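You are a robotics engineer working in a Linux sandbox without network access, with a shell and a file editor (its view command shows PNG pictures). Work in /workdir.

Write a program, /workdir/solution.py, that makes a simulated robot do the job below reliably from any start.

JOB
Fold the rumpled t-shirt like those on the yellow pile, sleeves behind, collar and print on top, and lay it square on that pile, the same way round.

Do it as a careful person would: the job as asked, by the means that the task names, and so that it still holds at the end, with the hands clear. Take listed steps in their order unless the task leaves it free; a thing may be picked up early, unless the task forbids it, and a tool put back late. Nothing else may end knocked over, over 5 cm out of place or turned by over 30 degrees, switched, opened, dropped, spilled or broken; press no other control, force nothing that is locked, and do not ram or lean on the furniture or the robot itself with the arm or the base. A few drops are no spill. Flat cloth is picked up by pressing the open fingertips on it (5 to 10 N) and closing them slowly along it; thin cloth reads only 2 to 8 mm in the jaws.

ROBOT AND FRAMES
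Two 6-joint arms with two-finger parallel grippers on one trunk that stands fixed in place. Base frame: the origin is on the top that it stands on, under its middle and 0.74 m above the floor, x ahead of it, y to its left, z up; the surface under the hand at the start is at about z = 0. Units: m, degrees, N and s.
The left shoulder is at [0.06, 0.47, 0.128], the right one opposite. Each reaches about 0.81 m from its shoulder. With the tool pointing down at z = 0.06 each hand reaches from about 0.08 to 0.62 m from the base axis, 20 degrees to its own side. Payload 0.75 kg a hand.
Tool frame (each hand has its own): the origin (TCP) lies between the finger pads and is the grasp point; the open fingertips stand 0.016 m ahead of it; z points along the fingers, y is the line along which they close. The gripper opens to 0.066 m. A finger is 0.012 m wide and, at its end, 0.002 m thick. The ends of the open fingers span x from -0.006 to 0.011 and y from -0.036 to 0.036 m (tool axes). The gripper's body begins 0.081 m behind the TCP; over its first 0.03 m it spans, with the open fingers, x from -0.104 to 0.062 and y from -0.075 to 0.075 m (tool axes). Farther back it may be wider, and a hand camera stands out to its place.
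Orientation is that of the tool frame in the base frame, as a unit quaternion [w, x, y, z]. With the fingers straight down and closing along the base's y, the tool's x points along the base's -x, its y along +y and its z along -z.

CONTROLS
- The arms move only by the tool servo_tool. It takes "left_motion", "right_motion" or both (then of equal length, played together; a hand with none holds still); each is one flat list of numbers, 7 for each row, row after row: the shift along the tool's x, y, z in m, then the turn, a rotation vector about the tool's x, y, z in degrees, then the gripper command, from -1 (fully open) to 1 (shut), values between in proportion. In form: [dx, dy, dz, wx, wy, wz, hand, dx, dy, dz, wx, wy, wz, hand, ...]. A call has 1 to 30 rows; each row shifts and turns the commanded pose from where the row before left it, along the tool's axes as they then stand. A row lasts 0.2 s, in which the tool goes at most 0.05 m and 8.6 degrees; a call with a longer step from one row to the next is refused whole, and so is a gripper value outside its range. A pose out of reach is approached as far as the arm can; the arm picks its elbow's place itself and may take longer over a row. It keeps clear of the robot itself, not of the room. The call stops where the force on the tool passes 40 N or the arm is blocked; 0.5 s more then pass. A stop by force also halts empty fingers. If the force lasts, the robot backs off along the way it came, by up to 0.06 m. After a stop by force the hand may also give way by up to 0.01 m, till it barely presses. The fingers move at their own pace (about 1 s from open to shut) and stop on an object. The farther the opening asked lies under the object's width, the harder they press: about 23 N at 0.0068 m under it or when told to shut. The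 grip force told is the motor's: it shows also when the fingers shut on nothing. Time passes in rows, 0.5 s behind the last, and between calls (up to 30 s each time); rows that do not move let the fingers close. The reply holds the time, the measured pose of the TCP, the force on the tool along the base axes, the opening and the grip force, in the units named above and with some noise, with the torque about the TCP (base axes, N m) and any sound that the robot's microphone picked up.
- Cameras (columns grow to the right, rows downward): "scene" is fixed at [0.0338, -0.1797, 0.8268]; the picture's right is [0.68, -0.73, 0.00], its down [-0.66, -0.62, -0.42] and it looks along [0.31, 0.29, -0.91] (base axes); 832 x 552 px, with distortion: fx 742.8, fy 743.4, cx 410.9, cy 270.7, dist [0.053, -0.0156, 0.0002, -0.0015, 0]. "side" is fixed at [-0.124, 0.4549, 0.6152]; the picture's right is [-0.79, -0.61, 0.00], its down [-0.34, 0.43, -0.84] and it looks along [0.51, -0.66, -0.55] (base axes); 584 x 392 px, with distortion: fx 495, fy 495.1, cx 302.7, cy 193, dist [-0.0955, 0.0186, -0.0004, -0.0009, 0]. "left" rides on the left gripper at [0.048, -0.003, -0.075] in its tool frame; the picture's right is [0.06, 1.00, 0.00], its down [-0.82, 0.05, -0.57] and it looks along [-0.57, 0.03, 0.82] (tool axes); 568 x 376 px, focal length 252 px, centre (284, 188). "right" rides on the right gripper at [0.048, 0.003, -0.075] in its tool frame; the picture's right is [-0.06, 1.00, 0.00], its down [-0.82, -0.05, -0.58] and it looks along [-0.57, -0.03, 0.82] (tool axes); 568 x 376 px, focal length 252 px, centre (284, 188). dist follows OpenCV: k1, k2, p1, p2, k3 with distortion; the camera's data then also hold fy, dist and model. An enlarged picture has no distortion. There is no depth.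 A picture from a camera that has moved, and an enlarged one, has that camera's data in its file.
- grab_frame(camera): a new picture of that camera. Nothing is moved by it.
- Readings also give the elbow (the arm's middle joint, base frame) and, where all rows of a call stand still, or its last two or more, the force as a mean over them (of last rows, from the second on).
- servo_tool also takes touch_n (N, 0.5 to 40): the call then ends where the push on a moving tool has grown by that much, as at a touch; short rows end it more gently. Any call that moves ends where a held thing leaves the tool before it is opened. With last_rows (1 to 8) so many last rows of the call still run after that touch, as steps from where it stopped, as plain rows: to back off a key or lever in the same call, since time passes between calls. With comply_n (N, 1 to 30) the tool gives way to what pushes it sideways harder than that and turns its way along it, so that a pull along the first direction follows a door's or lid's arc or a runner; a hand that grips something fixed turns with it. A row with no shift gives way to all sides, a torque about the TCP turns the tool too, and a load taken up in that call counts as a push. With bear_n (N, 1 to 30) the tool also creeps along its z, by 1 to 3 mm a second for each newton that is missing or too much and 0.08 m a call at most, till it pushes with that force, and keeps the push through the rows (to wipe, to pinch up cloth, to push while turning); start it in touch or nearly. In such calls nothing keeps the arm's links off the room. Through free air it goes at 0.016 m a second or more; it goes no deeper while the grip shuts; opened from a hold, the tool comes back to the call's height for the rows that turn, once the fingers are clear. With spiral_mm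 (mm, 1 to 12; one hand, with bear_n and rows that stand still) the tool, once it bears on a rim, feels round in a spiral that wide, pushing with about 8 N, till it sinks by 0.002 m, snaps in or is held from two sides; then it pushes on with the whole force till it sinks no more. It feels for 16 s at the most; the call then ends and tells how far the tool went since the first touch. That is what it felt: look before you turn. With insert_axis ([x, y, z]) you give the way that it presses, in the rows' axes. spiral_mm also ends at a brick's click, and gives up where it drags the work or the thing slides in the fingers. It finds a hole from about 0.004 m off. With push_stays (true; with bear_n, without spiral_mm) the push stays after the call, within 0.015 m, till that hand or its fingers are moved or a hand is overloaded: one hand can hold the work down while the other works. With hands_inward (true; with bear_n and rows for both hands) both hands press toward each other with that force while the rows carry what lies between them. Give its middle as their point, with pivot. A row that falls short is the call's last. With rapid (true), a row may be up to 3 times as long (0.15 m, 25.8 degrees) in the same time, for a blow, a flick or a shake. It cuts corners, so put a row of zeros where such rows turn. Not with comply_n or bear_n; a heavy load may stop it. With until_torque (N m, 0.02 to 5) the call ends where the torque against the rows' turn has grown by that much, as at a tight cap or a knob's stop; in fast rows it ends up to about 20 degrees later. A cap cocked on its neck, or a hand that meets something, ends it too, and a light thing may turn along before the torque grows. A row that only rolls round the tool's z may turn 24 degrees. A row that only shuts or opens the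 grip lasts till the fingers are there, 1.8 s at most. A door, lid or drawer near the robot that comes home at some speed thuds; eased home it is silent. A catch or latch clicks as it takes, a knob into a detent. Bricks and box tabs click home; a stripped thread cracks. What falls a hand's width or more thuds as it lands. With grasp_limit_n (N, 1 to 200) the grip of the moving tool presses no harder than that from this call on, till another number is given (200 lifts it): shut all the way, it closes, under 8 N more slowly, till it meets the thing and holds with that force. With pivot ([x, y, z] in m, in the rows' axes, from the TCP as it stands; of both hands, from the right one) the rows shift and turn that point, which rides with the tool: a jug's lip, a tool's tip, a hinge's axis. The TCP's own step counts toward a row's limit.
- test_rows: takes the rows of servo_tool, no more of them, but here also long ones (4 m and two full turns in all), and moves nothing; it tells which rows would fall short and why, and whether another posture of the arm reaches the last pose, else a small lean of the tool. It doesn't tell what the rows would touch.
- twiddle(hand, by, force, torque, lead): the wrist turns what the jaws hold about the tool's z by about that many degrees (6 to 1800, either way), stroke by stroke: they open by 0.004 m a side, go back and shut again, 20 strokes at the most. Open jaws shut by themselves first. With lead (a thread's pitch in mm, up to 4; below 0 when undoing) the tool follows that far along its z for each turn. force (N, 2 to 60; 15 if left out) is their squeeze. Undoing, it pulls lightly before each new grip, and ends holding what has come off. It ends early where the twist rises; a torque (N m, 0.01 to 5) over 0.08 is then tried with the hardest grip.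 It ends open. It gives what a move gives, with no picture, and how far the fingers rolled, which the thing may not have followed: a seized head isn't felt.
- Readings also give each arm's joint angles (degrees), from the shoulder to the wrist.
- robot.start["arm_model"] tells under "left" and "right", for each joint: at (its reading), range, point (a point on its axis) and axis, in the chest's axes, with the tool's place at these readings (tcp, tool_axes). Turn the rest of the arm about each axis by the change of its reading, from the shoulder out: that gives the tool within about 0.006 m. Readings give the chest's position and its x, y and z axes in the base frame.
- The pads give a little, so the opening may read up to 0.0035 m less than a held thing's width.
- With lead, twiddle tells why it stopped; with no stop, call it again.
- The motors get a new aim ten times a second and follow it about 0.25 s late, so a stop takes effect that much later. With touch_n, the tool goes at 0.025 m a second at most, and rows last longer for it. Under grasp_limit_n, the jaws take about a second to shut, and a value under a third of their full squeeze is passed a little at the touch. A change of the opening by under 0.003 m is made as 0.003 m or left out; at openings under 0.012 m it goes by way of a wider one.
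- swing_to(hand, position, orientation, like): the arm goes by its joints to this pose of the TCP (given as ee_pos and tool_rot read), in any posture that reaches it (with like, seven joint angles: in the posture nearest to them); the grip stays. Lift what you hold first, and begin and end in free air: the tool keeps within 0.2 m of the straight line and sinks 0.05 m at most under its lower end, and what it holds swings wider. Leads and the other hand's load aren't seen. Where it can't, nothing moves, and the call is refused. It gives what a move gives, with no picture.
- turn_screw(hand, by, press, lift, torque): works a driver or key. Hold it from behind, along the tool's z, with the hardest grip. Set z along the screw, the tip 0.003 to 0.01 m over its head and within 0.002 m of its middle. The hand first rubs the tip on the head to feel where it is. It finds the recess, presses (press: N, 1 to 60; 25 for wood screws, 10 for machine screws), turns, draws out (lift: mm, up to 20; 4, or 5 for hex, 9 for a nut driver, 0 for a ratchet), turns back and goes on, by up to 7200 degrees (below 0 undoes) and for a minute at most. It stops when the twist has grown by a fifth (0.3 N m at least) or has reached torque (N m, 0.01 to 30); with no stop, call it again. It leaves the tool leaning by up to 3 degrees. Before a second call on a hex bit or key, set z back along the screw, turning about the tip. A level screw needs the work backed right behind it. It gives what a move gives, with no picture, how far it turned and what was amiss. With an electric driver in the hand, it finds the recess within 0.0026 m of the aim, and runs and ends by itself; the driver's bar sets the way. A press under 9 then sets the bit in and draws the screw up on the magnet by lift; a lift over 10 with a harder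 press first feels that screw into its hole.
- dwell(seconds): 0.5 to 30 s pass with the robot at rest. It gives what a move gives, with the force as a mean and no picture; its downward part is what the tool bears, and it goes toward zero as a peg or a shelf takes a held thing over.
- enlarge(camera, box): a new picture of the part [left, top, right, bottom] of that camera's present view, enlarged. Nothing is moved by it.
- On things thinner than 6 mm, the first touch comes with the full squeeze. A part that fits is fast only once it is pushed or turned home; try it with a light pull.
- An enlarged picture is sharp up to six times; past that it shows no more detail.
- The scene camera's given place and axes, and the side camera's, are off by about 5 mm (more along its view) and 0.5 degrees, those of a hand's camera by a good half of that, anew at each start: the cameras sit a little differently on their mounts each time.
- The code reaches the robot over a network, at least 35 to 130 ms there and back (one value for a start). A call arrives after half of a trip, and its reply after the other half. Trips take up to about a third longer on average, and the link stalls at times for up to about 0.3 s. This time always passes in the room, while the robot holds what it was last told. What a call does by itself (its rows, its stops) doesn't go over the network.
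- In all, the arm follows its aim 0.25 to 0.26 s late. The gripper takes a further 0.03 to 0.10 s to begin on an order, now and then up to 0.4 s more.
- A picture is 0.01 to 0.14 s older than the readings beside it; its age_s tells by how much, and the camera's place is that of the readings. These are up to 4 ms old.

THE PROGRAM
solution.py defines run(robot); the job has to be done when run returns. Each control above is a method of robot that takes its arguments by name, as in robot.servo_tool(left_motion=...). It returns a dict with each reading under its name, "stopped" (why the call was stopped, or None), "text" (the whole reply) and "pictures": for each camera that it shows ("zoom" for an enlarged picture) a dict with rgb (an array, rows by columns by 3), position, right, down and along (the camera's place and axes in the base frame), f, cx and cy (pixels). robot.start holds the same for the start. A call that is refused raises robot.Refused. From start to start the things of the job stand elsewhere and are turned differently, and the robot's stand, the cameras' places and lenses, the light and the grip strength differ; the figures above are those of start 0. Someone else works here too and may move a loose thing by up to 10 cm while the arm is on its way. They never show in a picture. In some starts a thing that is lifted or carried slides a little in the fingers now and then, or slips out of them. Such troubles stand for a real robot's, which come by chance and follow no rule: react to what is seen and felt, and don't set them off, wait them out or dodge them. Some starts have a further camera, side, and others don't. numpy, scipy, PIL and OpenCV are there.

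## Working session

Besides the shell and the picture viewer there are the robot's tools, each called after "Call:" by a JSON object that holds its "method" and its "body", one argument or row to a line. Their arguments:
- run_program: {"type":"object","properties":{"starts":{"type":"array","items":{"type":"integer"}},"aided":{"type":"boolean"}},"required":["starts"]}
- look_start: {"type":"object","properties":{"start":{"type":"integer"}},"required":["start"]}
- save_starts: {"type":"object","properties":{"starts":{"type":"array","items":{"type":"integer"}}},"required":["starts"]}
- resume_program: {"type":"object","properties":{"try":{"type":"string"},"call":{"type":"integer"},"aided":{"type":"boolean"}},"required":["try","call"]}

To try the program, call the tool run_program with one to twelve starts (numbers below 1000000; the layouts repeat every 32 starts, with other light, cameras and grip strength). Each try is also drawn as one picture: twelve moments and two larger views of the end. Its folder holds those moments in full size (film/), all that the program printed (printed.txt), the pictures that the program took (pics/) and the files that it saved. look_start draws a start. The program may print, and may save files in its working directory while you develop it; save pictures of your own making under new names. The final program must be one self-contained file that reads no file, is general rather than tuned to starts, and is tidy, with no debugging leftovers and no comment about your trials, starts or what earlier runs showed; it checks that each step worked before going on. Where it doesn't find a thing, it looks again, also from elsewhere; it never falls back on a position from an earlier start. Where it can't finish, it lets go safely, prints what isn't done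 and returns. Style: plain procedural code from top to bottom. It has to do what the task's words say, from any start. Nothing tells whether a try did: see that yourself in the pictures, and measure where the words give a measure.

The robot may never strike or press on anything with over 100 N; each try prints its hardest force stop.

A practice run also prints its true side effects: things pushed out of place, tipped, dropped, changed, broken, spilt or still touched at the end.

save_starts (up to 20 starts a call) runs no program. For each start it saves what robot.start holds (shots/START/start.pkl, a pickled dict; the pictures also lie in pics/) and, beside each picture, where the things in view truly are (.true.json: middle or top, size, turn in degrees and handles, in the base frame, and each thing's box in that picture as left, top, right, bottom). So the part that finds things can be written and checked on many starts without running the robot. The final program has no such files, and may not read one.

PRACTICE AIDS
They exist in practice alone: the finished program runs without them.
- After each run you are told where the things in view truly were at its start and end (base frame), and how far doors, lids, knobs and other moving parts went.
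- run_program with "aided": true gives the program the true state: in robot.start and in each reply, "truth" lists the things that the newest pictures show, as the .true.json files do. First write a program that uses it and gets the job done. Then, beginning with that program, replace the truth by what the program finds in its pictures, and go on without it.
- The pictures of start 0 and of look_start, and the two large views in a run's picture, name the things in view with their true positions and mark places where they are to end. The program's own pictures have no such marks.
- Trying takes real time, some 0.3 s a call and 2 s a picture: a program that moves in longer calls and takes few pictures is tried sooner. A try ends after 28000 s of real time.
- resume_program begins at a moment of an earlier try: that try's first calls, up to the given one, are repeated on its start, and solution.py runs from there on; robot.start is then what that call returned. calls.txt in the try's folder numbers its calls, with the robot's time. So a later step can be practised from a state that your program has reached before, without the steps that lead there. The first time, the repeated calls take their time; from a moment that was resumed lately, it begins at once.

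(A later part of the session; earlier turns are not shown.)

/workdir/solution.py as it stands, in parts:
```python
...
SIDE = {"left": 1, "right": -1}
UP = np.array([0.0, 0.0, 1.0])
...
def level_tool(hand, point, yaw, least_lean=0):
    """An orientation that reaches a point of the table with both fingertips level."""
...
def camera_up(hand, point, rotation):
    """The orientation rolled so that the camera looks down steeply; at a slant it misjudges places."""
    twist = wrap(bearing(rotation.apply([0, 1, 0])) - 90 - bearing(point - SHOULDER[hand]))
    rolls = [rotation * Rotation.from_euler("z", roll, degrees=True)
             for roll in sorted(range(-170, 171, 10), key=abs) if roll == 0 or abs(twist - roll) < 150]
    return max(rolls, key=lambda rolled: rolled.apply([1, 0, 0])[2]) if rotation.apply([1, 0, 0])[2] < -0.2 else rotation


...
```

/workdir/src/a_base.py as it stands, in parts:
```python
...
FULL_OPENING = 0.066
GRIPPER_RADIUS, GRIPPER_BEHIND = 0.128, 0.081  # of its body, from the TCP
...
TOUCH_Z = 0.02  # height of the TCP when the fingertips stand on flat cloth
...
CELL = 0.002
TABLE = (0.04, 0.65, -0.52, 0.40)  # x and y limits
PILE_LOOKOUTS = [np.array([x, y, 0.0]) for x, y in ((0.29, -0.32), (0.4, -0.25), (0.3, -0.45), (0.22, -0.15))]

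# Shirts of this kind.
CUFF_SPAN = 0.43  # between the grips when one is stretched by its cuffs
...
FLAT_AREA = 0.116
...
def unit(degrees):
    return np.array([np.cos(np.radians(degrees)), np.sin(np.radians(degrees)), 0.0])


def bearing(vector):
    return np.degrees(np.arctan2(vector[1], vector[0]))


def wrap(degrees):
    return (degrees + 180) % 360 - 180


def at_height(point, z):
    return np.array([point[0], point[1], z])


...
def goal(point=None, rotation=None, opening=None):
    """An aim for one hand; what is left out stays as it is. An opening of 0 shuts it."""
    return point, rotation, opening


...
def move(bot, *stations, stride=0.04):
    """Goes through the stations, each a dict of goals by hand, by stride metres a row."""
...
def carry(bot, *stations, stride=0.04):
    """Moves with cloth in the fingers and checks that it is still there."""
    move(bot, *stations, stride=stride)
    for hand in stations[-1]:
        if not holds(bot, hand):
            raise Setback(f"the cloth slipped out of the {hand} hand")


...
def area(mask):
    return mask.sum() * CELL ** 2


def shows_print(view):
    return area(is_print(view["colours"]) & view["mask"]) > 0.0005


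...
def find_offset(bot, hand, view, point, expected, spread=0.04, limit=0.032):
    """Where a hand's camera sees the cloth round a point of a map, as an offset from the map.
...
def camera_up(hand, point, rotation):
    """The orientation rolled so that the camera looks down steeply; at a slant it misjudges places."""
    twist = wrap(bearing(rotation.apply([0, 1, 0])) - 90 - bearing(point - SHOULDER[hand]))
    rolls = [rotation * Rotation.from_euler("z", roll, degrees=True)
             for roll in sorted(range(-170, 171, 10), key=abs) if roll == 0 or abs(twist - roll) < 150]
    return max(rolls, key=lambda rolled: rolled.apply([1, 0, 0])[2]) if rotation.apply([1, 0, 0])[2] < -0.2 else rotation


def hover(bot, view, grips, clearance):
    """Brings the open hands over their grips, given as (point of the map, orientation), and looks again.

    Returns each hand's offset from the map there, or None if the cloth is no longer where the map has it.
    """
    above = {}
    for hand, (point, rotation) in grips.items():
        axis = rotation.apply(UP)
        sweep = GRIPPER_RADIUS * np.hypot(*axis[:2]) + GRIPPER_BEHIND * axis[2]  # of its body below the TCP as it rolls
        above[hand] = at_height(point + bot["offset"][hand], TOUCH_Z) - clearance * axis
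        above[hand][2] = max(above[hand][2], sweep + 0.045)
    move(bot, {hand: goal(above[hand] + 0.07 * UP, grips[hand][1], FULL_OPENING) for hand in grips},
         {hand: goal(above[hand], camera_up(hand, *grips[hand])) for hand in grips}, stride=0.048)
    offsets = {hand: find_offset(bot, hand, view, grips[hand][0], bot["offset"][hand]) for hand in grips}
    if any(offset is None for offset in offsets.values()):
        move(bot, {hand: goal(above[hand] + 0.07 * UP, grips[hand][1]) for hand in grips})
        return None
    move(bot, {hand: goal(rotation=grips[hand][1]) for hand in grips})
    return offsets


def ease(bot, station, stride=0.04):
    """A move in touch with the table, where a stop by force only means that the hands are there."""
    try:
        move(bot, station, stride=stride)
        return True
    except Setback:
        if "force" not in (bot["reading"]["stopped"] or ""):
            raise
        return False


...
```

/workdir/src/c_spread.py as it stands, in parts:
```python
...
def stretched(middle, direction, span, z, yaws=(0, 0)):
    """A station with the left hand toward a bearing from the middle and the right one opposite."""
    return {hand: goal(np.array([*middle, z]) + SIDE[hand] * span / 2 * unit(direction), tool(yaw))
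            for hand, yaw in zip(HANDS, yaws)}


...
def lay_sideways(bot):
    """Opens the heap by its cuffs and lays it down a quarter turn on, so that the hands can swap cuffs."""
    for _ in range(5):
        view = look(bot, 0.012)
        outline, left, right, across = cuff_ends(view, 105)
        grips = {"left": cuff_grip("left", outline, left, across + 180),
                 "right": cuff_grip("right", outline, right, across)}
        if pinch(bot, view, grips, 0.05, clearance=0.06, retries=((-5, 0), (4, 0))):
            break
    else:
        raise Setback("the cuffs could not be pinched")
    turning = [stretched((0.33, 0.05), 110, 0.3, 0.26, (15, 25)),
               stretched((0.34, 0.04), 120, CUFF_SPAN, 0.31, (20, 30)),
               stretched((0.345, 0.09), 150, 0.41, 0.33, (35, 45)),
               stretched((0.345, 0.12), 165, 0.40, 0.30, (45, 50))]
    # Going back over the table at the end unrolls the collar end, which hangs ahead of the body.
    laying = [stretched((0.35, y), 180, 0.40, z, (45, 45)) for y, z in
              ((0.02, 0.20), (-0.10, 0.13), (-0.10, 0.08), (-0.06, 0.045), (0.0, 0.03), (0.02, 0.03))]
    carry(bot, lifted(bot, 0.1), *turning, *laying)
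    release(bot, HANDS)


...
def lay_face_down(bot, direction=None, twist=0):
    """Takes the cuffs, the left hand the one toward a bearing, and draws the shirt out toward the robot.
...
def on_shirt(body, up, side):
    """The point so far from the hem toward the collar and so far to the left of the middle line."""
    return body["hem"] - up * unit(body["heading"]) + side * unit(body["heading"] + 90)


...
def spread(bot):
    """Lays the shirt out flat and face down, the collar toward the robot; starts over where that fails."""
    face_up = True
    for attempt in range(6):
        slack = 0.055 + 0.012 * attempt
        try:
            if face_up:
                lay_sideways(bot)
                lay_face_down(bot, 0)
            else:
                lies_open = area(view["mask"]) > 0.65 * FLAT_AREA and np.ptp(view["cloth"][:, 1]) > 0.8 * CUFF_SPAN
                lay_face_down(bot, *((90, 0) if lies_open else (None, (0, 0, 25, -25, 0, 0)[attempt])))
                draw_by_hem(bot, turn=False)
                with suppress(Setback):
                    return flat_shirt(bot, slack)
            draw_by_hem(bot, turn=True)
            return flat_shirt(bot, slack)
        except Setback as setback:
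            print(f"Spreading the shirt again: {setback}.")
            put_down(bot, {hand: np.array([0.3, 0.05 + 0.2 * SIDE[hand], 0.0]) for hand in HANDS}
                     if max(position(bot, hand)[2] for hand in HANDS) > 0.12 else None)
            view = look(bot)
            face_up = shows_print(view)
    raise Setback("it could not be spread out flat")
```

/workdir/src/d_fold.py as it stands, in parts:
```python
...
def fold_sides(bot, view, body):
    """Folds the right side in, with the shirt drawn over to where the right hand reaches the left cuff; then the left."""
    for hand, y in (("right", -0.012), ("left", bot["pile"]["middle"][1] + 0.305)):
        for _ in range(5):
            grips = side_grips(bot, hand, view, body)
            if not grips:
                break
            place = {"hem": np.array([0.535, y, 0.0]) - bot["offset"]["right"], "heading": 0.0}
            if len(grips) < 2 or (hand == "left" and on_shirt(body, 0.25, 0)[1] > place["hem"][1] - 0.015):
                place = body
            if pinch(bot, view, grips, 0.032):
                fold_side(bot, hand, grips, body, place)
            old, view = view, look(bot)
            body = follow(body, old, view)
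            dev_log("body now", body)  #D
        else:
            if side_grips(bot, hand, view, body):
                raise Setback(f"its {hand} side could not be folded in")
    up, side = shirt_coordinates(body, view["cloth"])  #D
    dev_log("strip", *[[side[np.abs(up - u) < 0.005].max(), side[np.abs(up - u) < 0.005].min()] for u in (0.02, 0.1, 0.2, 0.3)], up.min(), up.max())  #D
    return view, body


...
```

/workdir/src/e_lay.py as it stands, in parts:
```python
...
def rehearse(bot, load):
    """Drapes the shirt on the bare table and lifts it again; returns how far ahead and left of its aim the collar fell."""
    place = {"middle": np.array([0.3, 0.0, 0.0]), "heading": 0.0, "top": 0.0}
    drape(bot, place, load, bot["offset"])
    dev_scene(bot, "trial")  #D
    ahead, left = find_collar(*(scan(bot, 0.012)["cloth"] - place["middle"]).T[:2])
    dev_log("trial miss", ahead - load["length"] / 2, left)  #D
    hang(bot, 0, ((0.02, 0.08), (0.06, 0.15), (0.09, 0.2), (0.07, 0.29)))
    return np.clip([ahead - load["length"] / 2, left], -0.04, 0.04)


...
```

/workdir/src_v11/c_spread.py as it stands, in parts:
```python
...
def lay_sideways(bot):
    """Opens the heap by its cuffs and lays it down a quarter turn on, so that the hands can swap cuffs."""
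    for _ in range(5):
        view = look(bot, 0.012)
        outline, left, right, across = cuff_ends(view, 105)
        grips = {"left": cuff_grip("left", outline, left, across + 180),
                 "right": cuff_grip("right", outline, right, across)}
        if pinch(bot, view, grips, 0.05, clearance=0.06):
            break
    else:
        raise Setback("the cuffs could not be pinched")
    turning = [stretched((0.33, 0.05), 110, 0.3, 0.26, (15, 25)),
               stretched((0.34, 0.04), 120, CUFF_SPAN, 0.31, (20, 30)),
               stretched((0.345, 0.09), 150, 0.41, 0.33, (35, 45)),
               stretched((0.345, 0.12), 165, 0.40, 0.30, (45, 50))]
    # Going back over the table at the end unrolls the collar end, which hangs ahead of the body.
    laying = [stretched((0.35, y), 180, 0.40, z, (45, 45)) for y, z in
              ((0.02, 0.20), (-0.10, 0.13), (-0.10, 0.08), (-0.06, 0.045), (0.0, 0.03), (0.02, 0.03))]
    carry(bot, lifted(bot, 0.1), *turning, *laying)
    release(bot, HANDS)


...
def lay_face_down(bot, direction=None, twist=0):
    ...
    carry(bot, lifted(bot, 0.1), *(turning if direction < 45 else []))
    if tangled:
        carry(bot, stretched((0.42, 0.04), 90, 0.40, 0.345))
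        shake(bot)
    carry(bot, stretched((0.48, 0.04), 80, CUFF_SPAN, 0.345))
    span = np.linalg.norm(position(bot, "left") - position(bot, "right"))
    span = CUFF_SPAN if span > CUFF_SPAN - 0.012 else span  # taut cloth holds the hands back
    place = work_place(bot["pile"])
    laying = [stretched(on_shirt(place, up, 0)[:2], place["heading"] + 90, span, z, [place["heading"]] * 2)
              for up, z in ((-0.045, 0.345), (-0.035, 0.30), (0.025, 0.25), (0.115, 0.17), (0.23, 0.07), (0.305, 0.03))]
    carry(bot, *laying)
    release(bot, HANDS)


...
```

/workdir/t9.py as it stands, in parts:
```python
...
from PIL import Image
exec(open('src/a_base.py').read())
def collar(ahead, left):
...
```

```bash
cd /workdir && cat lg.sh; ls runs/089_start21 | head -20; for r in 089 090; do for d in runs/${r}_start*; do echo "== $d"; f=$(ls $d/*.txt $d/*.log 2>/dev/null); grep -hE "flat |crease" $f | grep -v Spreading | cut -c1-200 | head -8; done; done
```

```text
#!/bin/bash
# lg.sh n regex [starts]: the logs of the last n runs
n=$1; pat=$2; shift; shift
for r in $(ls runs | cut -c1-3 | uniq | tail -$n); do for d in $(ls -d runs/${r}_* | sort -t t -k3 -n); do
if [ -n "$1" ] && ! echo " $* " | grep -q " ${d##*start} "; then continue; fi
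echo "== $d"; grep STOP $d/log.txt | head -3 | cut -c1-420; sed -E 's/e=\[[^]]*\] //g' $d/log.txt | grep -v STOP | grep -E "$pat" | cut -c1-270 | head -40; done; done; date
calls.txt
d01_002_above.png
d02_004_above.png
d03_006_look.png
d04_008_match_l.png
d05_009_match_r.png
d06_021_look.png
d07_023_match_l.png
d08_024_match_r.png
d09_038_look.png
d10_040_match_l.png
d11_041_match_r.png
d12_054_look.png
d13_056_look.png
d14_058_look.png
d15_060_match_l.png
d16_061_match_r.png
d17_075_look.png
d18_077_match_l.png
d19_078_match_r.png
== runs/089_start112
#47 crease 0.2677
#53 flat {hem=[0.5374, 0.0484, 0.0] heading=0.8912} [0.3809 0.3863] -0.2281 0.2262 0.1177
== runs/089_start115
#44 crease 0.2636
#50 flat {hem=[0.546, 0.0523, 0.0] heading=-0.9548} [0.3807 0.3752] -0.2270 0.2169 0.1144
== runs/089_start123
#46 crease 0.2730
#52 flat {hem=[0.54, 0.0879, 0.0] heading=-0.2540} [0.3802 0.3818] -0.2272 0.2188 0.1158
== runs/089_start128
#46 crease 0.2698
#52 flat {hem=[0.5372, 0.0205, 0.0] heading=-0.9821} [0.3840 0.3843] -0.2273 0.2227 0.1156
== runs/089_start13
#51 crease 0.2760
#57 flat {hem=[0.544, 0.0199, 0.0] heading=0.2865} [0.3798 0.3823] -0.2165 0.2196 0.1147
== runs/089_start130
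#49 crease 0.2699
#55 flat {hem=[0.542, 0.0927, 0.0] heading=1.1104} [0.3774 0.3832] -0.2272 0.2169 0.1152
== runs/089_start131
#45 crease 0.2614
#51 flat {hem=[0.532, 0.058, 0.0] heading=0.0000} [0.3640 0.3660] -0.2280 0.2240 0.1123
== runs/089_start21
#48 crease 0.2579
#54 flat {hem=[0.535, 0.0167, 0.0] heading=0.9548} [0.3386 0.3521] -0.2125 0.2160 0.0998
#85 crease 0.2960
#91 flat {hem=[0.551, 0.0221, 0.0] heading=2.4132} [0.3294 0.3370] -0.2144 0.2145 0.1050
#121 crease 0.3027
#127 flat {hem=[0.5433, 0.0159, 0.0] heading=1.2088} [0.3123 0.3112] -0.2141 0.2142 0.1011
#157 crease 0.3020
#163 flat {hem=[0.534, 0.0146, 0.0] heading=0.6808} [0.3071 0.3004] -0.2154 0.2107 0.0993
== runs/089_start22
#47 crease 0.2752
#53 flat {hem=[0.5394, 0.0785, 0.0] heading=-3.0325} [0.3858 0.3846] -0.2353 0.2165 0.1159
== runs/089_start30
#70 crease 0.1614
#76 flat {hem=[0.5049, 0.0796, 0.0] heading=22.2949} [0.1895 0.2525] -0.1243 0.1653 0.0504
#107 crease 0.3200
#113 flat {hem=[0.5433, 0.0442, 0.0] heading=-1.4321} [0.3701 0.3641] -0.2115 0.1904 0.1093
== runs/089_start7
#45 crease 0.2720
#51 flat {hem=[0.5388, 0.0743, 0.0] heading=-6.2166} [0.3753 0.3748] -0.2309 0.2160 0.1126
== runs/089_start8
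#66 crease 0.2546
#84 flat {hem=[0.5289, 0.0812, 0.0] heading=-3.7036} [0.3516 0.3619] -0.2308 0.2168 0.1106
#149 crease 0.3200
#171 flat {hem=[0.5543, 0.083, 0.0] heading=-1.4879} [0.3835 0.3831] -0.2168 0.2296 0.1190
== runs/090_start10
#44 crease 0.2780
#50 flat {hem=[0.5445, 0.0384, 0.0] heading=-1.5973} [0.3618 0.3633] -0.2282 0.2220 0.1118 curl 0.0072
#80 crease 0.2444
#85 flat {hem=[0.536, 0.0381, 0.0] heading=-0.0318} [0.2380 0.2320] -0.2222 0.2258 0.0709 curl 0.0101
#95 crease 0.2380
#101 flat {hem=[0.536, 0.039, 0.0] heading=0.0000} [0.2600 0.2520] -0.2190 0.2130 0.0779 curl 0.0100
#130 crease 0.1700
#135 flat {hem=[0.534, 0.0504, 0.0] heading=-0.3183} [0.1683 0.1677] -0.2111 0.2110 0.0485 curl 0.0047
== runs/090_start115
#43 crease 0.2644
#49 flat {hem=[0.546, 0.057, 0.0] heading=0.0000} [0.3440 0.3560] -0.2290 0.2130 0.1107 curl 0.0060
#79 crease 0.2540
#84 flat {hem=[0.538, 0.0591, 0.0] heading=0.3183} [0.2578 0.2583] -0.2242 0.2239 0.0761 curl 0.0073
#96 crease 0.2583
#102 flat {hem=[0.5415, 0.0513, 0.0] heading=-1.8410} [0.2625 0.2640] -0.2140 0.2188 0.0824 curl 0.0049
#131 crease 0.2095
#136 flat {hem=[0.5428, 0.0524, 0.0] heading=-1.0344} [0.2194 0.2536] -0.2065 0.2281 0.0748 curl 0.0019
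== runs/090_start130
#49 crease 0.2638
#55 flat {hem=[0.5337, 0.0904, 0.0] heading=-0.8814} [0.3703 0.3768] -0.2306 0.2155 0.1126 curl 0.0043
== runs/090_start131
#45 crease 0.2714
#51 flat {hem=[0.5321, 0.0582, 0.0] heading=2.1953} [0.3664 0.3680] -0.2181 0.2263 0.1106 curl 0.0208
#84 crease 0.2399
#89 flat {hem=[0.536, 0.061, 0.0] heading=0.0000} [0.2380 0.2420] -0.2330 0.2170 0.0719 curl 0.0080
#101 crease 0.2423
#107 flat {hem=[0.539, 0.0554, 0.0] heading=0.7957} [0.2444 0.2497] -0.2224 0.2193 0.0769 curl 0.0072
#138 crease 0.1740
#143 flat {hem=[0.5359, 0.0639, 0.0] heading=-0.9521} [0.1728 0.1712] -0.2196 0.2183 0.0512 curl 0.0103
== runs/090_start14
#46 crease 0.2662
#52 flat {hem=[0.548, 0.065, 0.0] heading=0.0000} [0.3600 0.3820] -0.2270 0.2130 0.1134 curl 0.0020
#84 crease 0.2465
#89 flat {hem=[0.543, 0.0656, 0.0] heading=-0.7639} [0.2496 0.2544] -0.2219 0.2202 0.0734 curl 0.0011
#101 crease 0.2544
#107 flat {hem=[0.5425, 0.0619, 0.0] heading=-1.4688} [0.2589 0.2513] -0.2143 0.2178 0.0799 curl 0.0089
#138 crease 0.1919
#143 flat {hem=[0.5398, 0.0646, 0.0] heading=-1.0026} [0.2786 0.2890] -0.2184 0.2237 0.0855 curl 0.0045
== runs/090_start201
#46 crease 0.2745
#52 flat {hem=[0.538, 0.0356, 0.0] heading=-1.3639} [0.3551 0.3651] -0.2266 0.2220 0.1111 curl 0.0053
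#81 crease 0.2382
#86 flat {hem=[0.542, 0.0361, 0.0] heading=0.2865} [0.2378 0.2383] -0.2173 0.2247 0.0727 curl 0.0053
#97 crease 0.2383
#103 flat {hem=[0.532, 0.032, 0.0] heading=0.0000} [0.2460 0.2440] -0.2140 0.2220 0.0780 curl 0.0140
#133 crease 0.1792
#138 flat {hem=[0.5293, 0.0465, 0.0] heading=-2.3323} [0.1694 0.1655] -0.2291 0.2192 0.0522 curl 0.0145
== runs/090_start21
#48 crease 0.2583
#54 flat {hem=[0.538, 0.0199, 0.0] heading=-0.0909} [0.3361 0.3319] -0.2183 0.2177 0.1021 curl 0.0062
#86 crease 0.2430
#91 flat {hem=[0.538, 0.02, 0.0] heading=0.0000} [0.2440 0.2440] -0.2180 0.2200 0.0714 curl 0.0060
#103 crease 0.2440
#109 flat {hem=[0.542, 0.019, 0.0] heading=0.0000} [0.2660 0.2600] -0.2090 0.2230 0.0810 curl 0.0060
#140 crease 0.2003
#145 flat {hem=[0.538, 0.0207, 0.0] heading=-0.3069} [0.2302 0.2297] -0.2236 0.2104 0.0681 curl 0.0047
== runs/090_start216
#44 crease 0.2704
#50 flat {hem=[0.536, 0.0639, 0.0] heading=-0.2865} [0.3782 0.3778] -0.2253 0.2226 0.1153 curl 0.0007
== runs/090_start22
#47 crease 0.2738
#53 flat {hem=[0.5395, 0.0801, 0.0] heading=-4.5265} [0.3731 0.3750] -0.2438 0.2097 0.1165 curl 0.0174
#81 crease 0.2595
#86 flat {hem=[0.5403, 0.0817, 0.0] heading=-3.3861} [0.2592 0.2596] -0.2266 0.2184 0.0770 curl 0.0058
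#98 crease 0.2596
#104 flat {hem=[0.5357, 0.0775, 0.0] heading=-4.8720} [0.2522 0.2500] -0.2213 0.2220 0.0805 curl 0.0136
#134 crease 0.1739
#139 flat {hem=[0.5436, 0.1045, 0.0] heading=-12.7432} [0.1616 0.1547] -0.2590 0.1912 0.0518 curl 0.0264
== runs/090_start221
#51 crease 0.2808
#57 flat {hem=[0.546, 0.0818, 0.0] heading=0.5729} [0.3517 0.3827] -0.2291 0.2132 0.1149 curl 0.0067
#85 crease 0.2604
#90 flat {hem=[0.54, 0.0809, 0.0] heading=-0.3183} [0.2643 0.2678] -0.2219 0.2322 0.0807 curl 0.0052
#102 crease 0.2680
#108 flat {hem=[0.5404, 0.0748, 0.0] heading=-1.6706} [0.2691 0.2663] -0.2144 0.2197 0.0836 curl 0.0038
#135 crease 0.1944
#140 flat {hem=[0.5428, 0.0816, 0.0] heading=-0.5142} [0.1932 0.1924] -0.2170 0.2211 0.0577 curl 0.0020
== runs/090_start30
#73 crease 0.1953
#90 crease 0.1970
#96 flat {hem=[0.5473, 0.0495, 0.0] heading=1.3526} [0.2527 0.2695] -0.2154 0.2309 0.0800 curl 0.0099
#127 crease 0.2044
#143 crease 0.2009
#149 flat {hem=[0.548, 0.045, 0.0] heading=0.0000} [0.2900 0.3020] -0.2110 0.2270 0.0867 curl 0.0040
#179 crease 0.2087
#184 flat {hem=[0.5358, 0.0165, 0.0] heading=10.6162} [0.1995 0.2070] -0.1844 0.2535 0.0649 curl 0.0369
== runs/090_start7
#45 crease 0.2676
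#51 flat {hem=[0.5309, 0.0733, 0.0] heading=-1.8455} [0.3706 0.3715] -0.2263 0.2158 0.1111 curl 0.0036
```

```bash
cd /workdir && for d in runs/089_start115 runs/090_start216; do echo "== $d"; n=$(grep -n STOP $d/log.txt | head -1 | cut -d: -f1); sed -n "$((n-8)),$((n+6))p" $d/log.txt | cut -c1-900; done; cat src/dev_hooks.py | head -80
```

```text
== runs/089_start115
#78 folded t=141.9 l: p=[0.5326, 0.0488, 0.0315] e=[0.0035, 0.0002, 0.0015] F=[-3.9, 4.3, 3.0] gap=0.0016; r: p=[0.2575, -0.0027, 0.0162] e=[0.0, -0.0001, -0.0138] F=[6.8, 12.8, -1.7] gap=0.0035;
#82 look t=147.0 err {left=[-0.01, 0.011, 0.0] right=[-0.006, 0.007, 0.0]} own [[0.5420 0.0520 0.0110] [0.5460 -0.0560 0.0180] [0.2620 -0.0370 0.0240] [0.2480 0.0190 0.0260]] neck [0.1760 -0.0400 0.0020] 0.5600 0.0350
#82 follow 0.4982 6.0000 [0.0, 0.018, 0.0]
#82 body now {hem=[0.552, 0.0063, 0.0] heading=8.0452}
#82 strip [0.0899 -0.1044] [0.0912 -0.0958] [0.0899 -0.0858] [0.0951 -0.0786] -0.0072 0.3841
#85 match left [0.542, 0.0783] shift [-0.008, -0.002] total [-0.018, 0.009] score 0.9679
#86 match right [0.5575, -0.0802] shift [-0.004, -0.002] total [-0.01, 0.005] score 0.9815
#87 NOTE stopped in row 10 (right hand): the force on the tool passed its limit at 47 N (the readings are from after the stop); the commanded pose is now the measured one 
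#87 STOP stopped in row 10 (right hand): the force on the tool passed its limit at 47 N (the readings are from after the stop); the commanded pose is now the measured one [right hand): the force on the tool passed its limit at 47 N (the readings are from after the stop); ] l: p=[0.5295, 0.1145, 0.0565] aim=[0.5275, 0.1148, 0.0569] F=[8.5, -4.3, 2.5] j=[28.4, 37.6, 0.0, 73.9, 35.7, 50.4, 33.9] r: p=[0.5536, -0.1074, 0.0493] aim=[0.5548, -0.1043, 0.0524] F=[2.5, 0.8, 0.9] j=[23.9, 50.4, 0.0, 54.8, 45.3, 67.5, 24.6]
== runs/090_start216
#77 folded t=132.5 l: p=[0.5288, 0.0338, 0.0307] e=[-0.001, 0.0032, 0.0007] F=[-13.7, 16.5, 1.8] gap=0.0023; r: p=[0.2549, -0.0097, 0.0228] e=[0.0008, 0.0014, -0.0072] F=[7.0, 13.3, 1.7] gap=0.0036;
#81 look t=142.2 err {left=[-0.001, 0.004, 0.0] right=[-0.002, 0.008, 0.0]} own [[0.5420 0.0330 0.0100] [0.5500 -0.0470 0.0160] [0.2780 -0.0590 0.0270] [0.2520 -0.0260 0.0480]] neck [0.1890 -0.0480 0.0020] 0.5200 0.0520
#81 follow 0.4906 5.0000 [0.01, 0.006, 0.0]
#81 body now {hem=[0.556, -0.0001, 0.0] heading=8.7135}
#81 strip [0.0834 -0.0905] [0.0849 -0.0891] [0.0853 -0.0811] [0.0826 -0.0781] -0.0006 0.3809
#84 match left [0.5396, 0.0636] shift [-0.002, -0.002] total [-0.003, 0.002] score 0.9790
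#85 match right [0.5539, -0.0743] shift [0.002, -0.004] total [0.0, 0.004] score 0.9637
#86 NOTE stopped in row 11 (right hand): the force on the tool passed its limit at 48 N (the readings are from after the stop); the commanded pose is now the measured one 
#86 STOP stopped in row 11 (right hand): the force on the tool passed its limit at 48 N (the readings are from after the stop); the commanded pose is now the measured one [right hand): the force on the tool passed its limit at 48 N (the readings are from after the stop); ] l: p=[0.5336, 0.0929, 0.0598] aim=[0.5338, 0.0929, 0.0569] F=[2.4, -1.1, -0.3] j=[30.4, 40.2, 0.0, 68.4, 33.3, 51.6, 31.2] r: p=[0.5547, -0.1004, 0.0731] aim=[0.5556, -0.0979, 0.0782] F=[2.5, 1.6, 0.4] j=[24.3, 49.9, 0.0, 51.5, 45.1, 70.0, 17.0]
#90 look t=160.4 err {left=[-0.001, 0.004, 0.0] right=[-0.002, 0.008, 0.0]} own [[0.5420 0.0330 0.0100] [0.5500 -0.0470 0.0160] [0.2780 -0.0590 0.0270] [0.2520 -0.0260 0.0480]] neck [0.1890 -0.0480 0.0020] 0.5200 0.0520
#90 follow 0.9958 0.0000 [0.0, 0.0, 0.0]
#93 match left [0.5373, 0.0632] shift [-0.002, 0.0] total [-0.003, 0.004] score 0.9849
#94 match right [0.5519, -0.0746] shift [0.002, -0.002] total [0.0, 0.006] score 0.9595
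#102 pinch t=181.4 l: p=[0.534, 0.0641, 0.0197] miss=[-0.0003, -0.0031] Fz=8.4 gap=0.0033; r: p=[0.5535, -0.0643, 0.0196] miss=[0.0016, 0.0043] Fz=11.1 gap=0.0023;
#104 half frame {hem=[0.1967, -0.0463, 0.0] heading=6.5111} 0.1454


# ======== development hooks
import pickle
DEV = {"n": 0, "k": 0, "truth": None}
def dev_fmt(v):
    if isinstance(v, np.ndarray): return str(np.round(v, 4).tolist())
    if isinstance(v, (float, np.floating)): return f"{v:.4f}"
    if isinstance(v, dict): return "{" + " ".join(f"{k}={dev_fmt(x)}" for k, x in v.items() if k not in ("view", "camera")) + "}"
    if isinstance(v, (list, tuple)): return "[" + " ".join(dev_fmt(x) for x in v) + "]"
    return str(v)
def dev_log(*a):
    with open("log.txt", "a") as f: print(f"#{DEV['n']}", *[dev_fmt(x) for x in a], file=f)
def dev_call(bot, reply):
    DEV["n"] += 1
    if DEV["n"] > 520: raise SystemError("watchdog")
    t = [t for t in reply.get("truth") or [] if t["name"] == "yellow t-shirt"]
    if t: DEV["truth"] = t[0]; DEV["reply"] = reply
    head = reply["text"].split("clock")[0].strip()
    if "left_ee_pos" in reply and (head or reply["stopped"]): dev_log("NOTE", reply["stopped"], head[:300].replace("\n", " | "))
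def dev_rep(bot, tag):
    r = bot["reading"]
    dev_log(tag, f"t={r['clock']}", *[f"{h[0]}: p={r[h+'_ee_pos']} e={dev_fmt(position(bot,h)-bot['aim'][h][0])} F={r[h+'_wrist_force']} gap={r[h+'_finger_gap']};" for h in HANDS])
def dev_pinch(bot, pts):
    r = bot["reading"]
    dev_log("pinch", f"t={r['clock']}", *[f"{h[0]}: p={r[h+'_ee_pos']} miss={dev_fmt((position(bot,h)-p)[:2])} Fz={r[h+'_wrist_force'][2]} gap={r[h+'_finger_gap']};" for h, p in pts.items()])
def dev_image(bot, tag, im):
    DEV["k"] += 1
    cv2.imwrite(f"d{DEV['k']:02d}_{DEV['n']:03d}_{tag}.png", np.ascontiguousarray(np.clip(im, 0, 255).astype(np.uint8)[::-1, ::-1, ::-1]))
def dev_draw(view, pts=()):
    im = view["colours"].copy()
    im[view["mask"] ^ ndimage.binary_erosion(view["mask"])] = (255, 0, 255)
    for p in pts:
        i, j = np.round((p[:2] - view["points"][0, 0, :2]) / CELL).astype(int)
        cv2.circle(im, (int(j), int(i)), 2, (255, 0, 0), -1)
    return im[:, 100:]
def dev_view(bot, view):
    t = DEV["truth"]
    dev_log("look", f"t={bot['reading']['clock']}", "err", bot["offset"], *(["own", t["own_corners"], "neck", t["neck"], t["lies_open"], t["top_z"]] if t else []))
    dev_image(bot, "look", dev_draw(view))
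    with open(f"state_{DEV['n']:03d}.pkl", "wb") as f:
        pickle.dump({k: ({a: b for a, b in v.items() if a != "view"} if k == "pile" else v) for k, v in bot.items() if k not in ("robot", "reading")}, f)
def dev_marks(bot, view, pts): dev_image(bot, "marks", dev_draw(view, pts))
def dev_match(bot, hand, colours, inside, mapped, best, score, shift, point, expected):
    im = colours * (0.4 + 0.6 * inside[..., None]); n = im.shape[0]
    m = mapped[best[0]:best[0] + n, best[1]:best[1] + n]
    im[m ^ ndimage.binary_erosion(m, border_value=1)] = (255, 0, 255)
    cv2.circle(im, (int(n // 2 + shift[1] / CELL), int(n // 2 + shift[0] / CELL)), 1, (255, 0, 0), -1)
    dev_log("match", hand, point[:2], "shift", shift, "total", shift + expected[:2], "score", float(score))
    dev_image(bot, "match_" + hand[0], cv2.resize(im, (240, 240), interpolation=cv2.INTER_NEAREST))

STARTS={0: [0.034, -0.18, 0.827], 1: [0.118, -0.062, 0.84], 2: [0.09, -0.075, 1.126], 3: [0.082, 0.245, 0.841], 4: [0.123, 0.183, 0.867], 5: [0.023, 0.111, 0.885], 6: [0.121, -0.018, 0.852], 7: [0.036, -0.157, 1.06], 8: [0.265, 0.063, 0.86], 9: [0.027, -0.13, 0.803], 10: [0.07, -0.081, 0.821], 11: [0.191, 0.188, 0.916], 12: [-0.026, 0.156, 0.808], 13: [0.123, -0.011, 0.881], 14: [0.07, 0.204, 0.866], 15: [0.106, 0.035, 0.858], 16: [0.05, 0.151, 0.876], 17: [0.118, 0.139, 0.867], 18: [0.091, 0.147, 0.911], 19: [0.142, -0.205, 1.075], 20: [0.078, 0.196, 0.859], 21: [0.088, 0.053, 0.837], 22: [0.054, 0.066, 1.064], 23: [0.079, -0.069, 0.842], 24: [0.094, -0.123, 1.034], 25: [0.111, 0.05, 0.882], 26: [0.006, 0.14, 0.844], 27: [0.087, -0.006, 1.071], 28: [0.046, 0.017, 0.844], 29: [-0.013, 0.004, 1.085], 30: [0.018, 0.079, 0.856], 31: [0.102, 0.166, 0.868]}
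def dev_start(bot):
    if "START" in globals(): return START
    p = np.array(bot['robot'].start['pictures']['scene']['position'])
    return min(STARTS, key=lambda k: np.linalg.norm(p - STARTS[k]))

def dev_shot(bot, tag):
    cam = picture(bot, "side" if "side" in bot["cameras"] and tag != "hung" else "scene")
    p = project(cam, (position(bot, "left") + position(bot, "right")) / 2 - [0.03, 0, 0.05]).astype(int)
    r = 170 if cam["rgb"].shape[1] > 700 else 110
    im = np.pad(cam["rgb"], ((400, 400), (400, 400), (0, 0)))[p[1] + 400 - r:p[1] + 400 + r, p[0] + 400 - r:p[0] + 400 + r]
    if im.size: dev_image(bot, tag, im[::-1, ::-1])
    dev_truth(bot, tag)

def dev_elbow(step):
    for hand, (point, rotation, _) in step.items():
        w = point - WRIST_TO_TCP * rotation.apply(UP) - SHOULDER[hand]
        d = np.linalg.norm(w)
        s = np.arcsin(w[2] / d) + np.arccos(min(d / (2 * ARM_LINK), 1))
        e = SHOULDER[hand] + ARM_LINK * (np.cos(s) * unit(bearing(w)) + np.sin(s) * UP)
        if hand == "left" and e[1] > max(0.5, DEV.get("elbow", 0) + 0.005):
            DEV["elbow"] = e[1]; dev_log("ELBOW", e, point)

def dev_top(bot, level):
    p = DEV.setdefault("spot", bot["pile"]["middle"].copy())
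    pose = at_height(p - [0.045, 0, 0], 0.30)
    move(bot, {"right": goal(pose + [0.03, 0.03, 0.03], tool(0, 26, 180), FULL_OPENING)}, {"right": goal(pose)}, stride=0.048)
    reply = bot["robot"].grab_frame(camera="right"); dev_call(bot, reply); cam = reply["pictures"]["right"]
    x, y = np.meshgrid(np.arange(-0.16, 0.16, 0.001), np.arange(-0.15, 0.15, 0.001), indexing="ij")
```

```bash
cd /workdir && ls runs/090_start216 runs/090_start216/film runs/090_start216/pics | head -100 | tr '\n' ' '; sed -n 84,88p runs/090_start216/calls.txt | cut -c1-400; python3 - <<'E'
import cv2,glob,numpy as np
a=sorted(glob.glob('/workdir/runs/090_start216/pics/*scene.png'));print(a)
b=sorted(glob.glob('/workdir/runs/089_start115/pics/*scene.png'));print(b)
ia=cv2.imread(a[-4]);ib=cv2.imread(b[-1])
h=600
im=np.hstack([cv2.resize(i,(int(i.shape[1]*h/i.shape[0]),h)) for i in (ia,ib)])
cv2.imwrite('/workdir/v/a.png',im)
E
```

```text
runs/090_start216: calls.txt d01_002_above.png d02_004_look.png d03_006_match_l.png d04_007_match_r.png d05_018_look.png d06_020_match_l.png d07_021_match_r.png d08_034_look.png d09_036_match_l.png d10_037_match_r.png d11_050_look.png d12_053_match_r.png d13_054_match_l.png d14_066_look.png d15_068_match_l.png d16_069_match_r.png d17_081_look.png d18_084_match_l.png d19_085_match_r.png d20_090_look.png d21_093_match_l.png d22_094_match_r.png d23_112_above.png d24_114_match_r.png d25_117_match_r.png d26_121_match_l.png d27_126_look.png d28_128_match_l.png d29_129_match_r.png d30_149_sc_trial.png d31_166_above.png d32_169_top.png d33_171_fromleft.png film film.png log.txt pics printed.txt solution.py state_004.pkl state_018.pkl state_034.pkl state_050.pkl state_066.pkl state_081.pkl state_090.pkl state_126.pkl  runs/090_start216/film: 00_0s.png 01_24s.png 02_39s.png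 03_58s.png 04_83s.png 05_105s.png 06_133s.png 07_152s.png 08_183s.png 09_217s.png 10_255s.png 11_294s.png  runs/090_start216/pics: 000_left.json 000_left.png 000_right.json 000_right.png 000_scene.json 000_scene.png 000_side.json 000_side.png 002_right.json 002_right.png 004_scene.json 004_scene.png 006_left.json 006_left.png 007_right.json 007_right.png 021_scene.json 021_scene.png 024_left.json 024_left.png 025_right.json 025_right.png 042_scene.json 042_scene.png 044_left.json 044_left.png 045_right.json 045_right.png 061_scene.json 061_scene.png 065_right.json 065_right.png 066_left.json 066_left.png 081_scene.json 84 152.5 s grab_frame
85 152.6 s grab_frame
86 155.4 s servo_tool
87 157.0 s servo_tool
88 158.0 s servo_tool
['/workdir/runs/090_start216/pics/000_scene.png', '/workdir/runs/090_start216/pics/004_scene.png', '/workdir/runs/090_start216/pics/021_scene.png', '/workdir/runs/090_start216/pics/042_scene.png', '/workdir/runs/090_start216/pics/061_scene.png', '/workdir/runs/090_start216/pics/081_scene.png', '/workdir/runs/090_start216/pics/099_scene.png', '/workdir/runs/090_start216/pics/109_scene.png', '/workdir/runs/090_start216/pics/125_scene.png', '/workdir/runs/090_start216/pics/127_scene.png', '/workdir/runs/090_start216/pics/149_scene.png', '/workdir/runs/090_start216/pics/174_scene.png', '/workdir/runs/090_start216/pics/175_scene.png']
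['/workdir/runs/089_start115/pics/000_scene.png', '/workdir/runs/089_start115/pics/004_scene.png', '/workdir/runs/089_start115/pics/021_scene.png', '/workdir/runs/089_start115/pics/041_scene.png', '/workdir/runs/089_start115/pics/060_scene.png', '/workdir/runs/089_start115/pics/081_scene.png', '/workdir/runs/089_start115/pics/099_scene.png']
```

View /workdir/v/a.png

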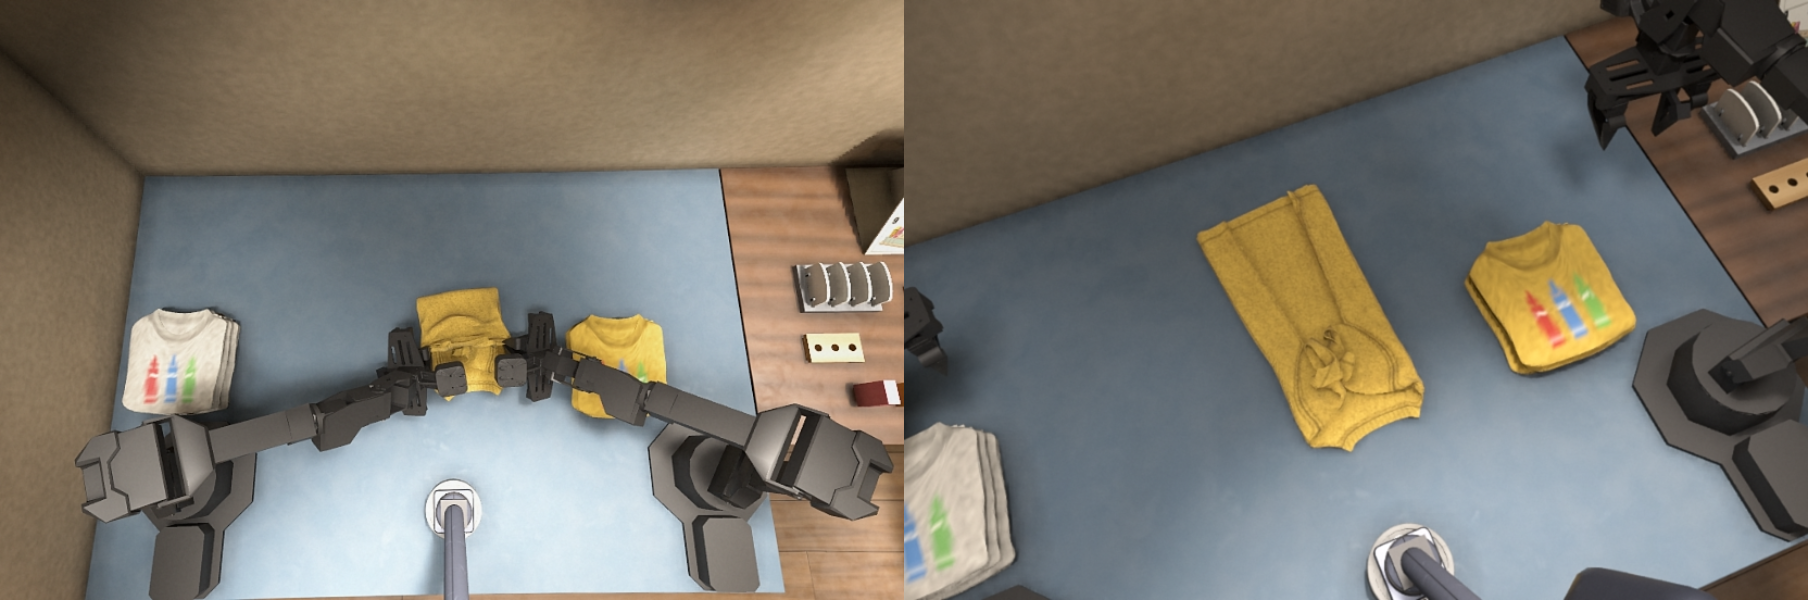

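```bash
cd /workdir && cat > /tmp/w.py <<'E'
import sys; sys.path.insert(0,'/workdir')
from solution import *
import json, itertools
corners=np.array([[x,y,z] for x in (-0.104,0.062) for y in (-0.075,0.075) for z in (-0.081,-0.111)])
for hand,pt,heading,above in (("right",(0.5575,-0.0802),8.05,(0.5548,-0.1043,0.0524)),("right",(0.5539,-0.0743),8.7,(0.5556,-0.0979,0.0782)),("left",(0.542,0.0783),8.05,(0.5275,0.1148,0.0569)),("right",(0.545,-0.06),0,(0.54,-0.09,0.07)),("left",(0.545,0.08),-5,(0.54,0.11,0.07))):
    p=np.array([*pt,0.]); r=level_tool(hand,p,heading-88*SIDE[hand],35); c=camera_up(hand,p,r)
    rv=(c.inv()*r).as_rotvec(degrees=True); n=int(np.ceil(abs(rv[2])/8.4))
    print(hand,'axis',r.apply(UP).round(2),'roll',rv.round(),n)
    print('  ',[round(float(((c*Rotation.from_rotvec(rv*k/max(n,1),degrees=True)).apply(corners)+above)[:,0].max()),3) for k in range(n+1)])
# the wall
for f,pix in (('/workdir/runs/090_start216/pics/004_scene.json',[(430*552/600,172*552/600),(600*552/600,170*552/600)]),('/workdir/runs/089_start115/pics/099_scene.json',[(400*552/600,113*552/600),(600*552/600,53*552/600)])):
    c=json.load(open(f)); 
    im=cv2.imread(f.replace('.json','.png')); s=im.shape[0]/552
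    for u,v in pix:
        u*=s;v*=s
        d=np.array(c['along'])+(u-c['cx'])/c['f']*np.array(c['right'])+(v-c['cy'])/c['f']*np.array(c['down'])
        print((np.array(c['position'])-d*c['position'][2]/d[2]).round(3))
E
python3 /tmp/w.py
```

```text
right axis [-0.07  0.69 -0.72] roll [  -0.    0. -170.] 21
   [0.661, 0.672, 0.68, 0.686, 0.69, 0.691, 0.689, 0.685, 0.679, 0.67, 0.673, 0.681, 0.687, 0.69, 0.691, 0.689, 0.684, 0.678, 0.669, 0.657, 0.644, 0.642]
right axis [-0.08  0.7  -0.71] roll [   0.    0. -170.] 21
   [0.663, 0.674, 0.682, 0.688, 0.692, 0.693, 0.691, 0.687, 0.68, 0.671, 0.675, 0.683, 0.689, 0.692, 0.692, 0.69, 0.686, 0.679, 0.67, 0.659, 0.645, 0.644]
left axis [ 0.1  -0.56 -0.82] roll [  0.   0. 170.] 21
   [0.597, 0.611, 0.622, 0.632, 0.639, 0.644, 0.647, 0.647, 0.644, 0.639, 0.632, 0.624, 0.633, 0.64, 0.645, 0.647, 0.646, 0.643, 0.638, 0.63, 0.62, 0.608]
right axis [ 0.02  0.57 -0.82] roll [   0.    0. -170.] 21
   [0.628, 0.64, 0.65, 0.658, 0.663, 0.666, 0.666, 0.664, 0.66, 0.653, 0.643, 0.651, 0.659, 0.664, 0.666, 0.666, 0.664, 0.659, 0.651, 0.642, 0.63, 0.616]
left axis [-0.03 -0.57 -0.82] roll [  0.   0. 170.] 21
   [0.639, 0.65, 0.659, 0.666, 0.67, 0.671, 0.671, 0.667, 0.661, 0.653, 0.652, 0.66, 0.666, 0.67, 0.671, 0.67, 0.666, 0.66, 0.652, 0.641, 0.628, 0.621]
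[0.678 0.031 0.   ]
[ 0.677 -0.335  0.   ]
[ 0.695 -0.131 -0.   ]
[ 0.685 -0.479  0.   ]
```

```bash
cd /workdir && cp -r src src_v12_bad && cp src_v11/c_spread.py src/c_spread.py && python3 - <<'E'
import re
def sub(f,a,b):
    s=open(f).read(); assert s.count(a)==1,(f,a,s.count(a)); open(f,'w').write(s.replace(a,b))
c='src/c_spread.py'
sub(c,"0.05, clearance=0.06):","0.05, clearance=0.06, retries=((-5, 0), (4, 0))):")
sub(c,'''    """Lays the shirt out flat and face down, the collar toward the robot; starts over where that fails."""
    face_up = True
    for attempt in range(6):
        try:
            if face_up:
                lay_sideways(bot)
                lay_face_down(bot, 0)
            elif area(view["mask"]) > 0.65 * FLAT_AREA and np.ptp(view["cloth"][:, 1]) > 0.8 * CUFF_SPAN:
                lay_face_down(bot, 90)
''','''    """Lays the shirt out flat and face down, the collar toward the robot; starts over where that fails.

    A tuck that stays in when the shirt is laid anew may fall out when it is turned over and back.
    """
    face_up, lies_open, laid_anew = True, False, False
    for attempt in range(6):
        try:
            if face_up or (lies_open and laid_anew and attempt < 5):
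                laid_anew = False
                lay_sideways(bot)
                lay_face_down(bot, 0)
            elif lies_open:
                laid_anew = True
                lay_face_down(bot, 90)
''')
sub(c,'''            face_up = shows_print(view)
''','''            face_up = shows_print(view)
            lies_open = area(view["mask"]) > 0.65 * FLAT_AREA and np.ptp(view["cloth"][:, 1]) > 0.8 * CUFF_SPAN
''')
a='src/a_base.py'
s=open(a).read()
i=s.index("    above = {}\n    for hand, (point, rotation) in grips.items():"); j=s.index("def ease(")
s=s[:i]+'''    above, looking = {}, {}
    for hand, (point, rotation) in grips.items():
        axis, rolled = rotation.apply(UP), camera_up(hand, point, rotation)
        # As the hand rolls, its body sweeps so far below the TCP and so far toward the far wall.
        parts = np.clip([-axis[2], axis[0]], -1, 1)
        below, ahead = GRIPPER_RADIUS * np.sqrt(1 - parts ** 2) - GRIPPER_BEHIND * parts
        above[hand] = at_height(point + bot["offset"][hand], TOUCH_Z) - clearance * axis
        above[hand][2] = max(above[hand][2], below + 0.025)
        back = 0 if rolled is rotation else max(above[hand][0] + ahead - WALL_LIMIT, 0)
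        looking[hand] = (above[hand] - back * unit(0), rolled)
    higher = {hand: goal(looking[hand][0] + 0.07 * UP, grips[hand][1], FULL_OPENING) for hand in grips}
    move(bot, higher, {hand: goal(*looking[hand]) for hand in grips}, stride=0.048)
    offsets = {hand: find_offset(bot, hand, view, grips[hand][0], bot["offset"][hand]) for hand in grips}
    if any(offset is None for offset in offsets.values()):
        move(bot, higher)
        return None
    move(bot, {hand: goal(rotation=grips[hand][1]) for hand in grips}, {hand: goal(above[hand]) for hand in grips})
    return offsets


'''+s[j:]
s=s.replace("TABLE = (0.04, 0.65, -0.52, 0.40)  # x and y limits\n","TABLE = (0.04, 0.65, -0.52, 0.40)  # x and y limits\nWALL_LIMIT = 0.66  # no part of a hand goes farther ahead\n")
open(a,'w').write(s)
E
grep -n "dev_fail\|FORCE_RETRY" src/*.py; ./mk.sh && timeout 300 python3 dry.py 086_start22 "[1,2,3,4,5,6,7,8,9,9]" "(0.253,-0.265)" | tail -5; ./mk.sh final; grep -n "dev_\|#D" solution.py; awk 'length>120{print FILENAME": "FNR": "length}' solution.py; wc -l solution.py; python3 -m pyflakes solution.py 2>&1 | head
```

```text
src/dev_hooks.py:165:def dev_fail(bot):
src/dev_hooks.py:167:    return DEV["flats"] == 1 and FORCE_RETRY and any(np.linalg.norm(np.array(bot["robot"].start["pictures"]["scene"]["position"]) - STARTS[k]) < 0.002 for k in (21, 22, 10, 14))
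src/dev_hooks.py:168:FORCE_RETRY = True
The folded shirt lies on the yellow pile.
206.5 10
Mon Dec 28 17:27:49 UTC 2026
solution.py: 496: 121
solution.py: 715: 121
solution.py: 986: 122
solution.py: 1145: 123
1218 solution.py
python3.13: No module named pyflakes
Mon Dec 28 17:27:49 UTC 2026
```

```bash
cd /workdir && for n in 496 715 986 1145; do sed -n ${n}p solution.py; done; python3 - <<'E'
def sub(f,a,b):
    s=open(f).read(); assert s.count(a)==1,(f,a,s.count(a)); open(f,'w').write(s.replace(a,b))
sub('src/a_base.py','''    return max(rolls, key=lambda rolled: rolled.apply([1, 0, 0])[2]) if rotation.apply([1, 0, 0])[2] < -0.2 else rotation
''','''    return max(rolls, key=lambda rolled: rolled.apply([1, 0, 0])[2])
''')
sub('src/a_base.py','''    twist = wrap(bearing(rotation.apply([0, 1, 0])) - 90''','''    if rotation.apply([1, 0, 0])[2] >= -0.2:
        return rotation
    twist = wrap(bearing(rotation.apply([0, 1, 0])) - 90''')
sub('src/c_spread.py','''    laying = [stretched(on_shirt(place, up, 0)[:2], place["heading"] + 90, span, z, [place["heading"]] * 2)
              for up, z in ((-0.045, 0.345), (-0.035, 0.30), (0.025, 0.25), (0.115, 0.17), (0.23, 0.07), (0.305, 0.03))]
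    carry(bot, *laying)
''','''    path = (-0.045, 0.345), (-0.035, 0.30), (0.025, 0.25), (0.115, 0.17), (0.23, 0.07), (0.305, 0.03)
    carry(bot, *[stretched(on_shirt(place, up, 0)[:2], place["heading"] + 90, span, z, [place["heading"]] * 2)
                 for up, z in path])
''')
sub('src/d_fold.py','"""Folds the right side in, with the shirt drawn over to where the right hand reaches the left cuff; then the left."""','"""Folds the right side in, with the shirt drawn to where the right hand reaches the left cuff; then the left."""')
sub('src/e_lay.py','"""Drapes the shirt on the bare table and lifts it again; returns how far ahead and left of its aim the collar fell."""','"""Drapes the shirt on the table and lifts it again; returns how far ahead and left of its aim the collar fell."""')
E
./mk.sh && timeout 300 python3 dry.py 086_start22 "[1,2,3,4,5,6,7,8,9,9]" "(0.253,-0.265)" | tail -5; ./mk.sh final; awk 'length>120{print FILENAME": "FNR": "length}' solution.py; python3 - <<'E'
import ast,re
s=open('/workdir/solution.py').read(); t=ast.parse(s)
names=[n.name for n in t.body if isinstance(n,(ast.FunctionDef,ast.ClassDef))]+[x.id for n in t.body if isinstance(n,ast.Assign) for x in ast.walk(n.targets[0]) if isinstance(x,ast.Name)]
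print([n for n in names if len(re.findall(r'\b'+n+r'\b',s))<2])
import builtins
defined=set(names)|set(dir(builtins))|{'re','suppress','cv2','np','ndimage','stats','Rotation'}
for f in [n for n in t.body if isinstance(n,ast.FunctionDef)]:
    loc={a.arg for x in ast.walk(f) if isinstance(x,ast.arguments) for a in x.args+x.kwonlyargs+[y for y in (x.vararg,x.kwarg) if y]}|{x.id for x in ast.walk(f) if isinstance(x,ast.Name) and isinstance(x.ctx,ast.Store)}|{x.name for x in ast.walk(f) if isinstance(x,(ast.FunctionDef,ast.ExceptHandler))}
    used={x.id for x in ast.walk(f) if isinstance(x,ast.Name) and isinstance(x.ctx,ast.Load)}
    if used-loc-defined: print(f.name,'undefined',used-loc-defined)
    un=loc-used-{f.name,'_',None}
    if un: print(f.name,'unused',un)
E
cp -r src src_v13; cp solution.py sol_v13.py
```

```text
    return max(rolls, key=lambda rolled: rolled.apply([1, 0, 0])[2]) if rotation.apply([1, 0, 0])[2] < -0.2 else rotation
    """The outline and the ends of its longest extent, which are likely to be the cuffs; the first lies toward a bearing.
    """Folds the right side in, with the shirt drawn over to where the right hand reaches the left cuff; then the left."""
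    """Drapes the shirt on the bare table and lifts it again; returns how far ahead and left of its aim the collar fell."""
The folded shirt lies on the yellow pile.
206.5 10
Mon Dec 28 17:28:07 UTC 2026
solution.py: 717: 121
[]
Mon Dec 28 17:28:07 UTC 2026
```

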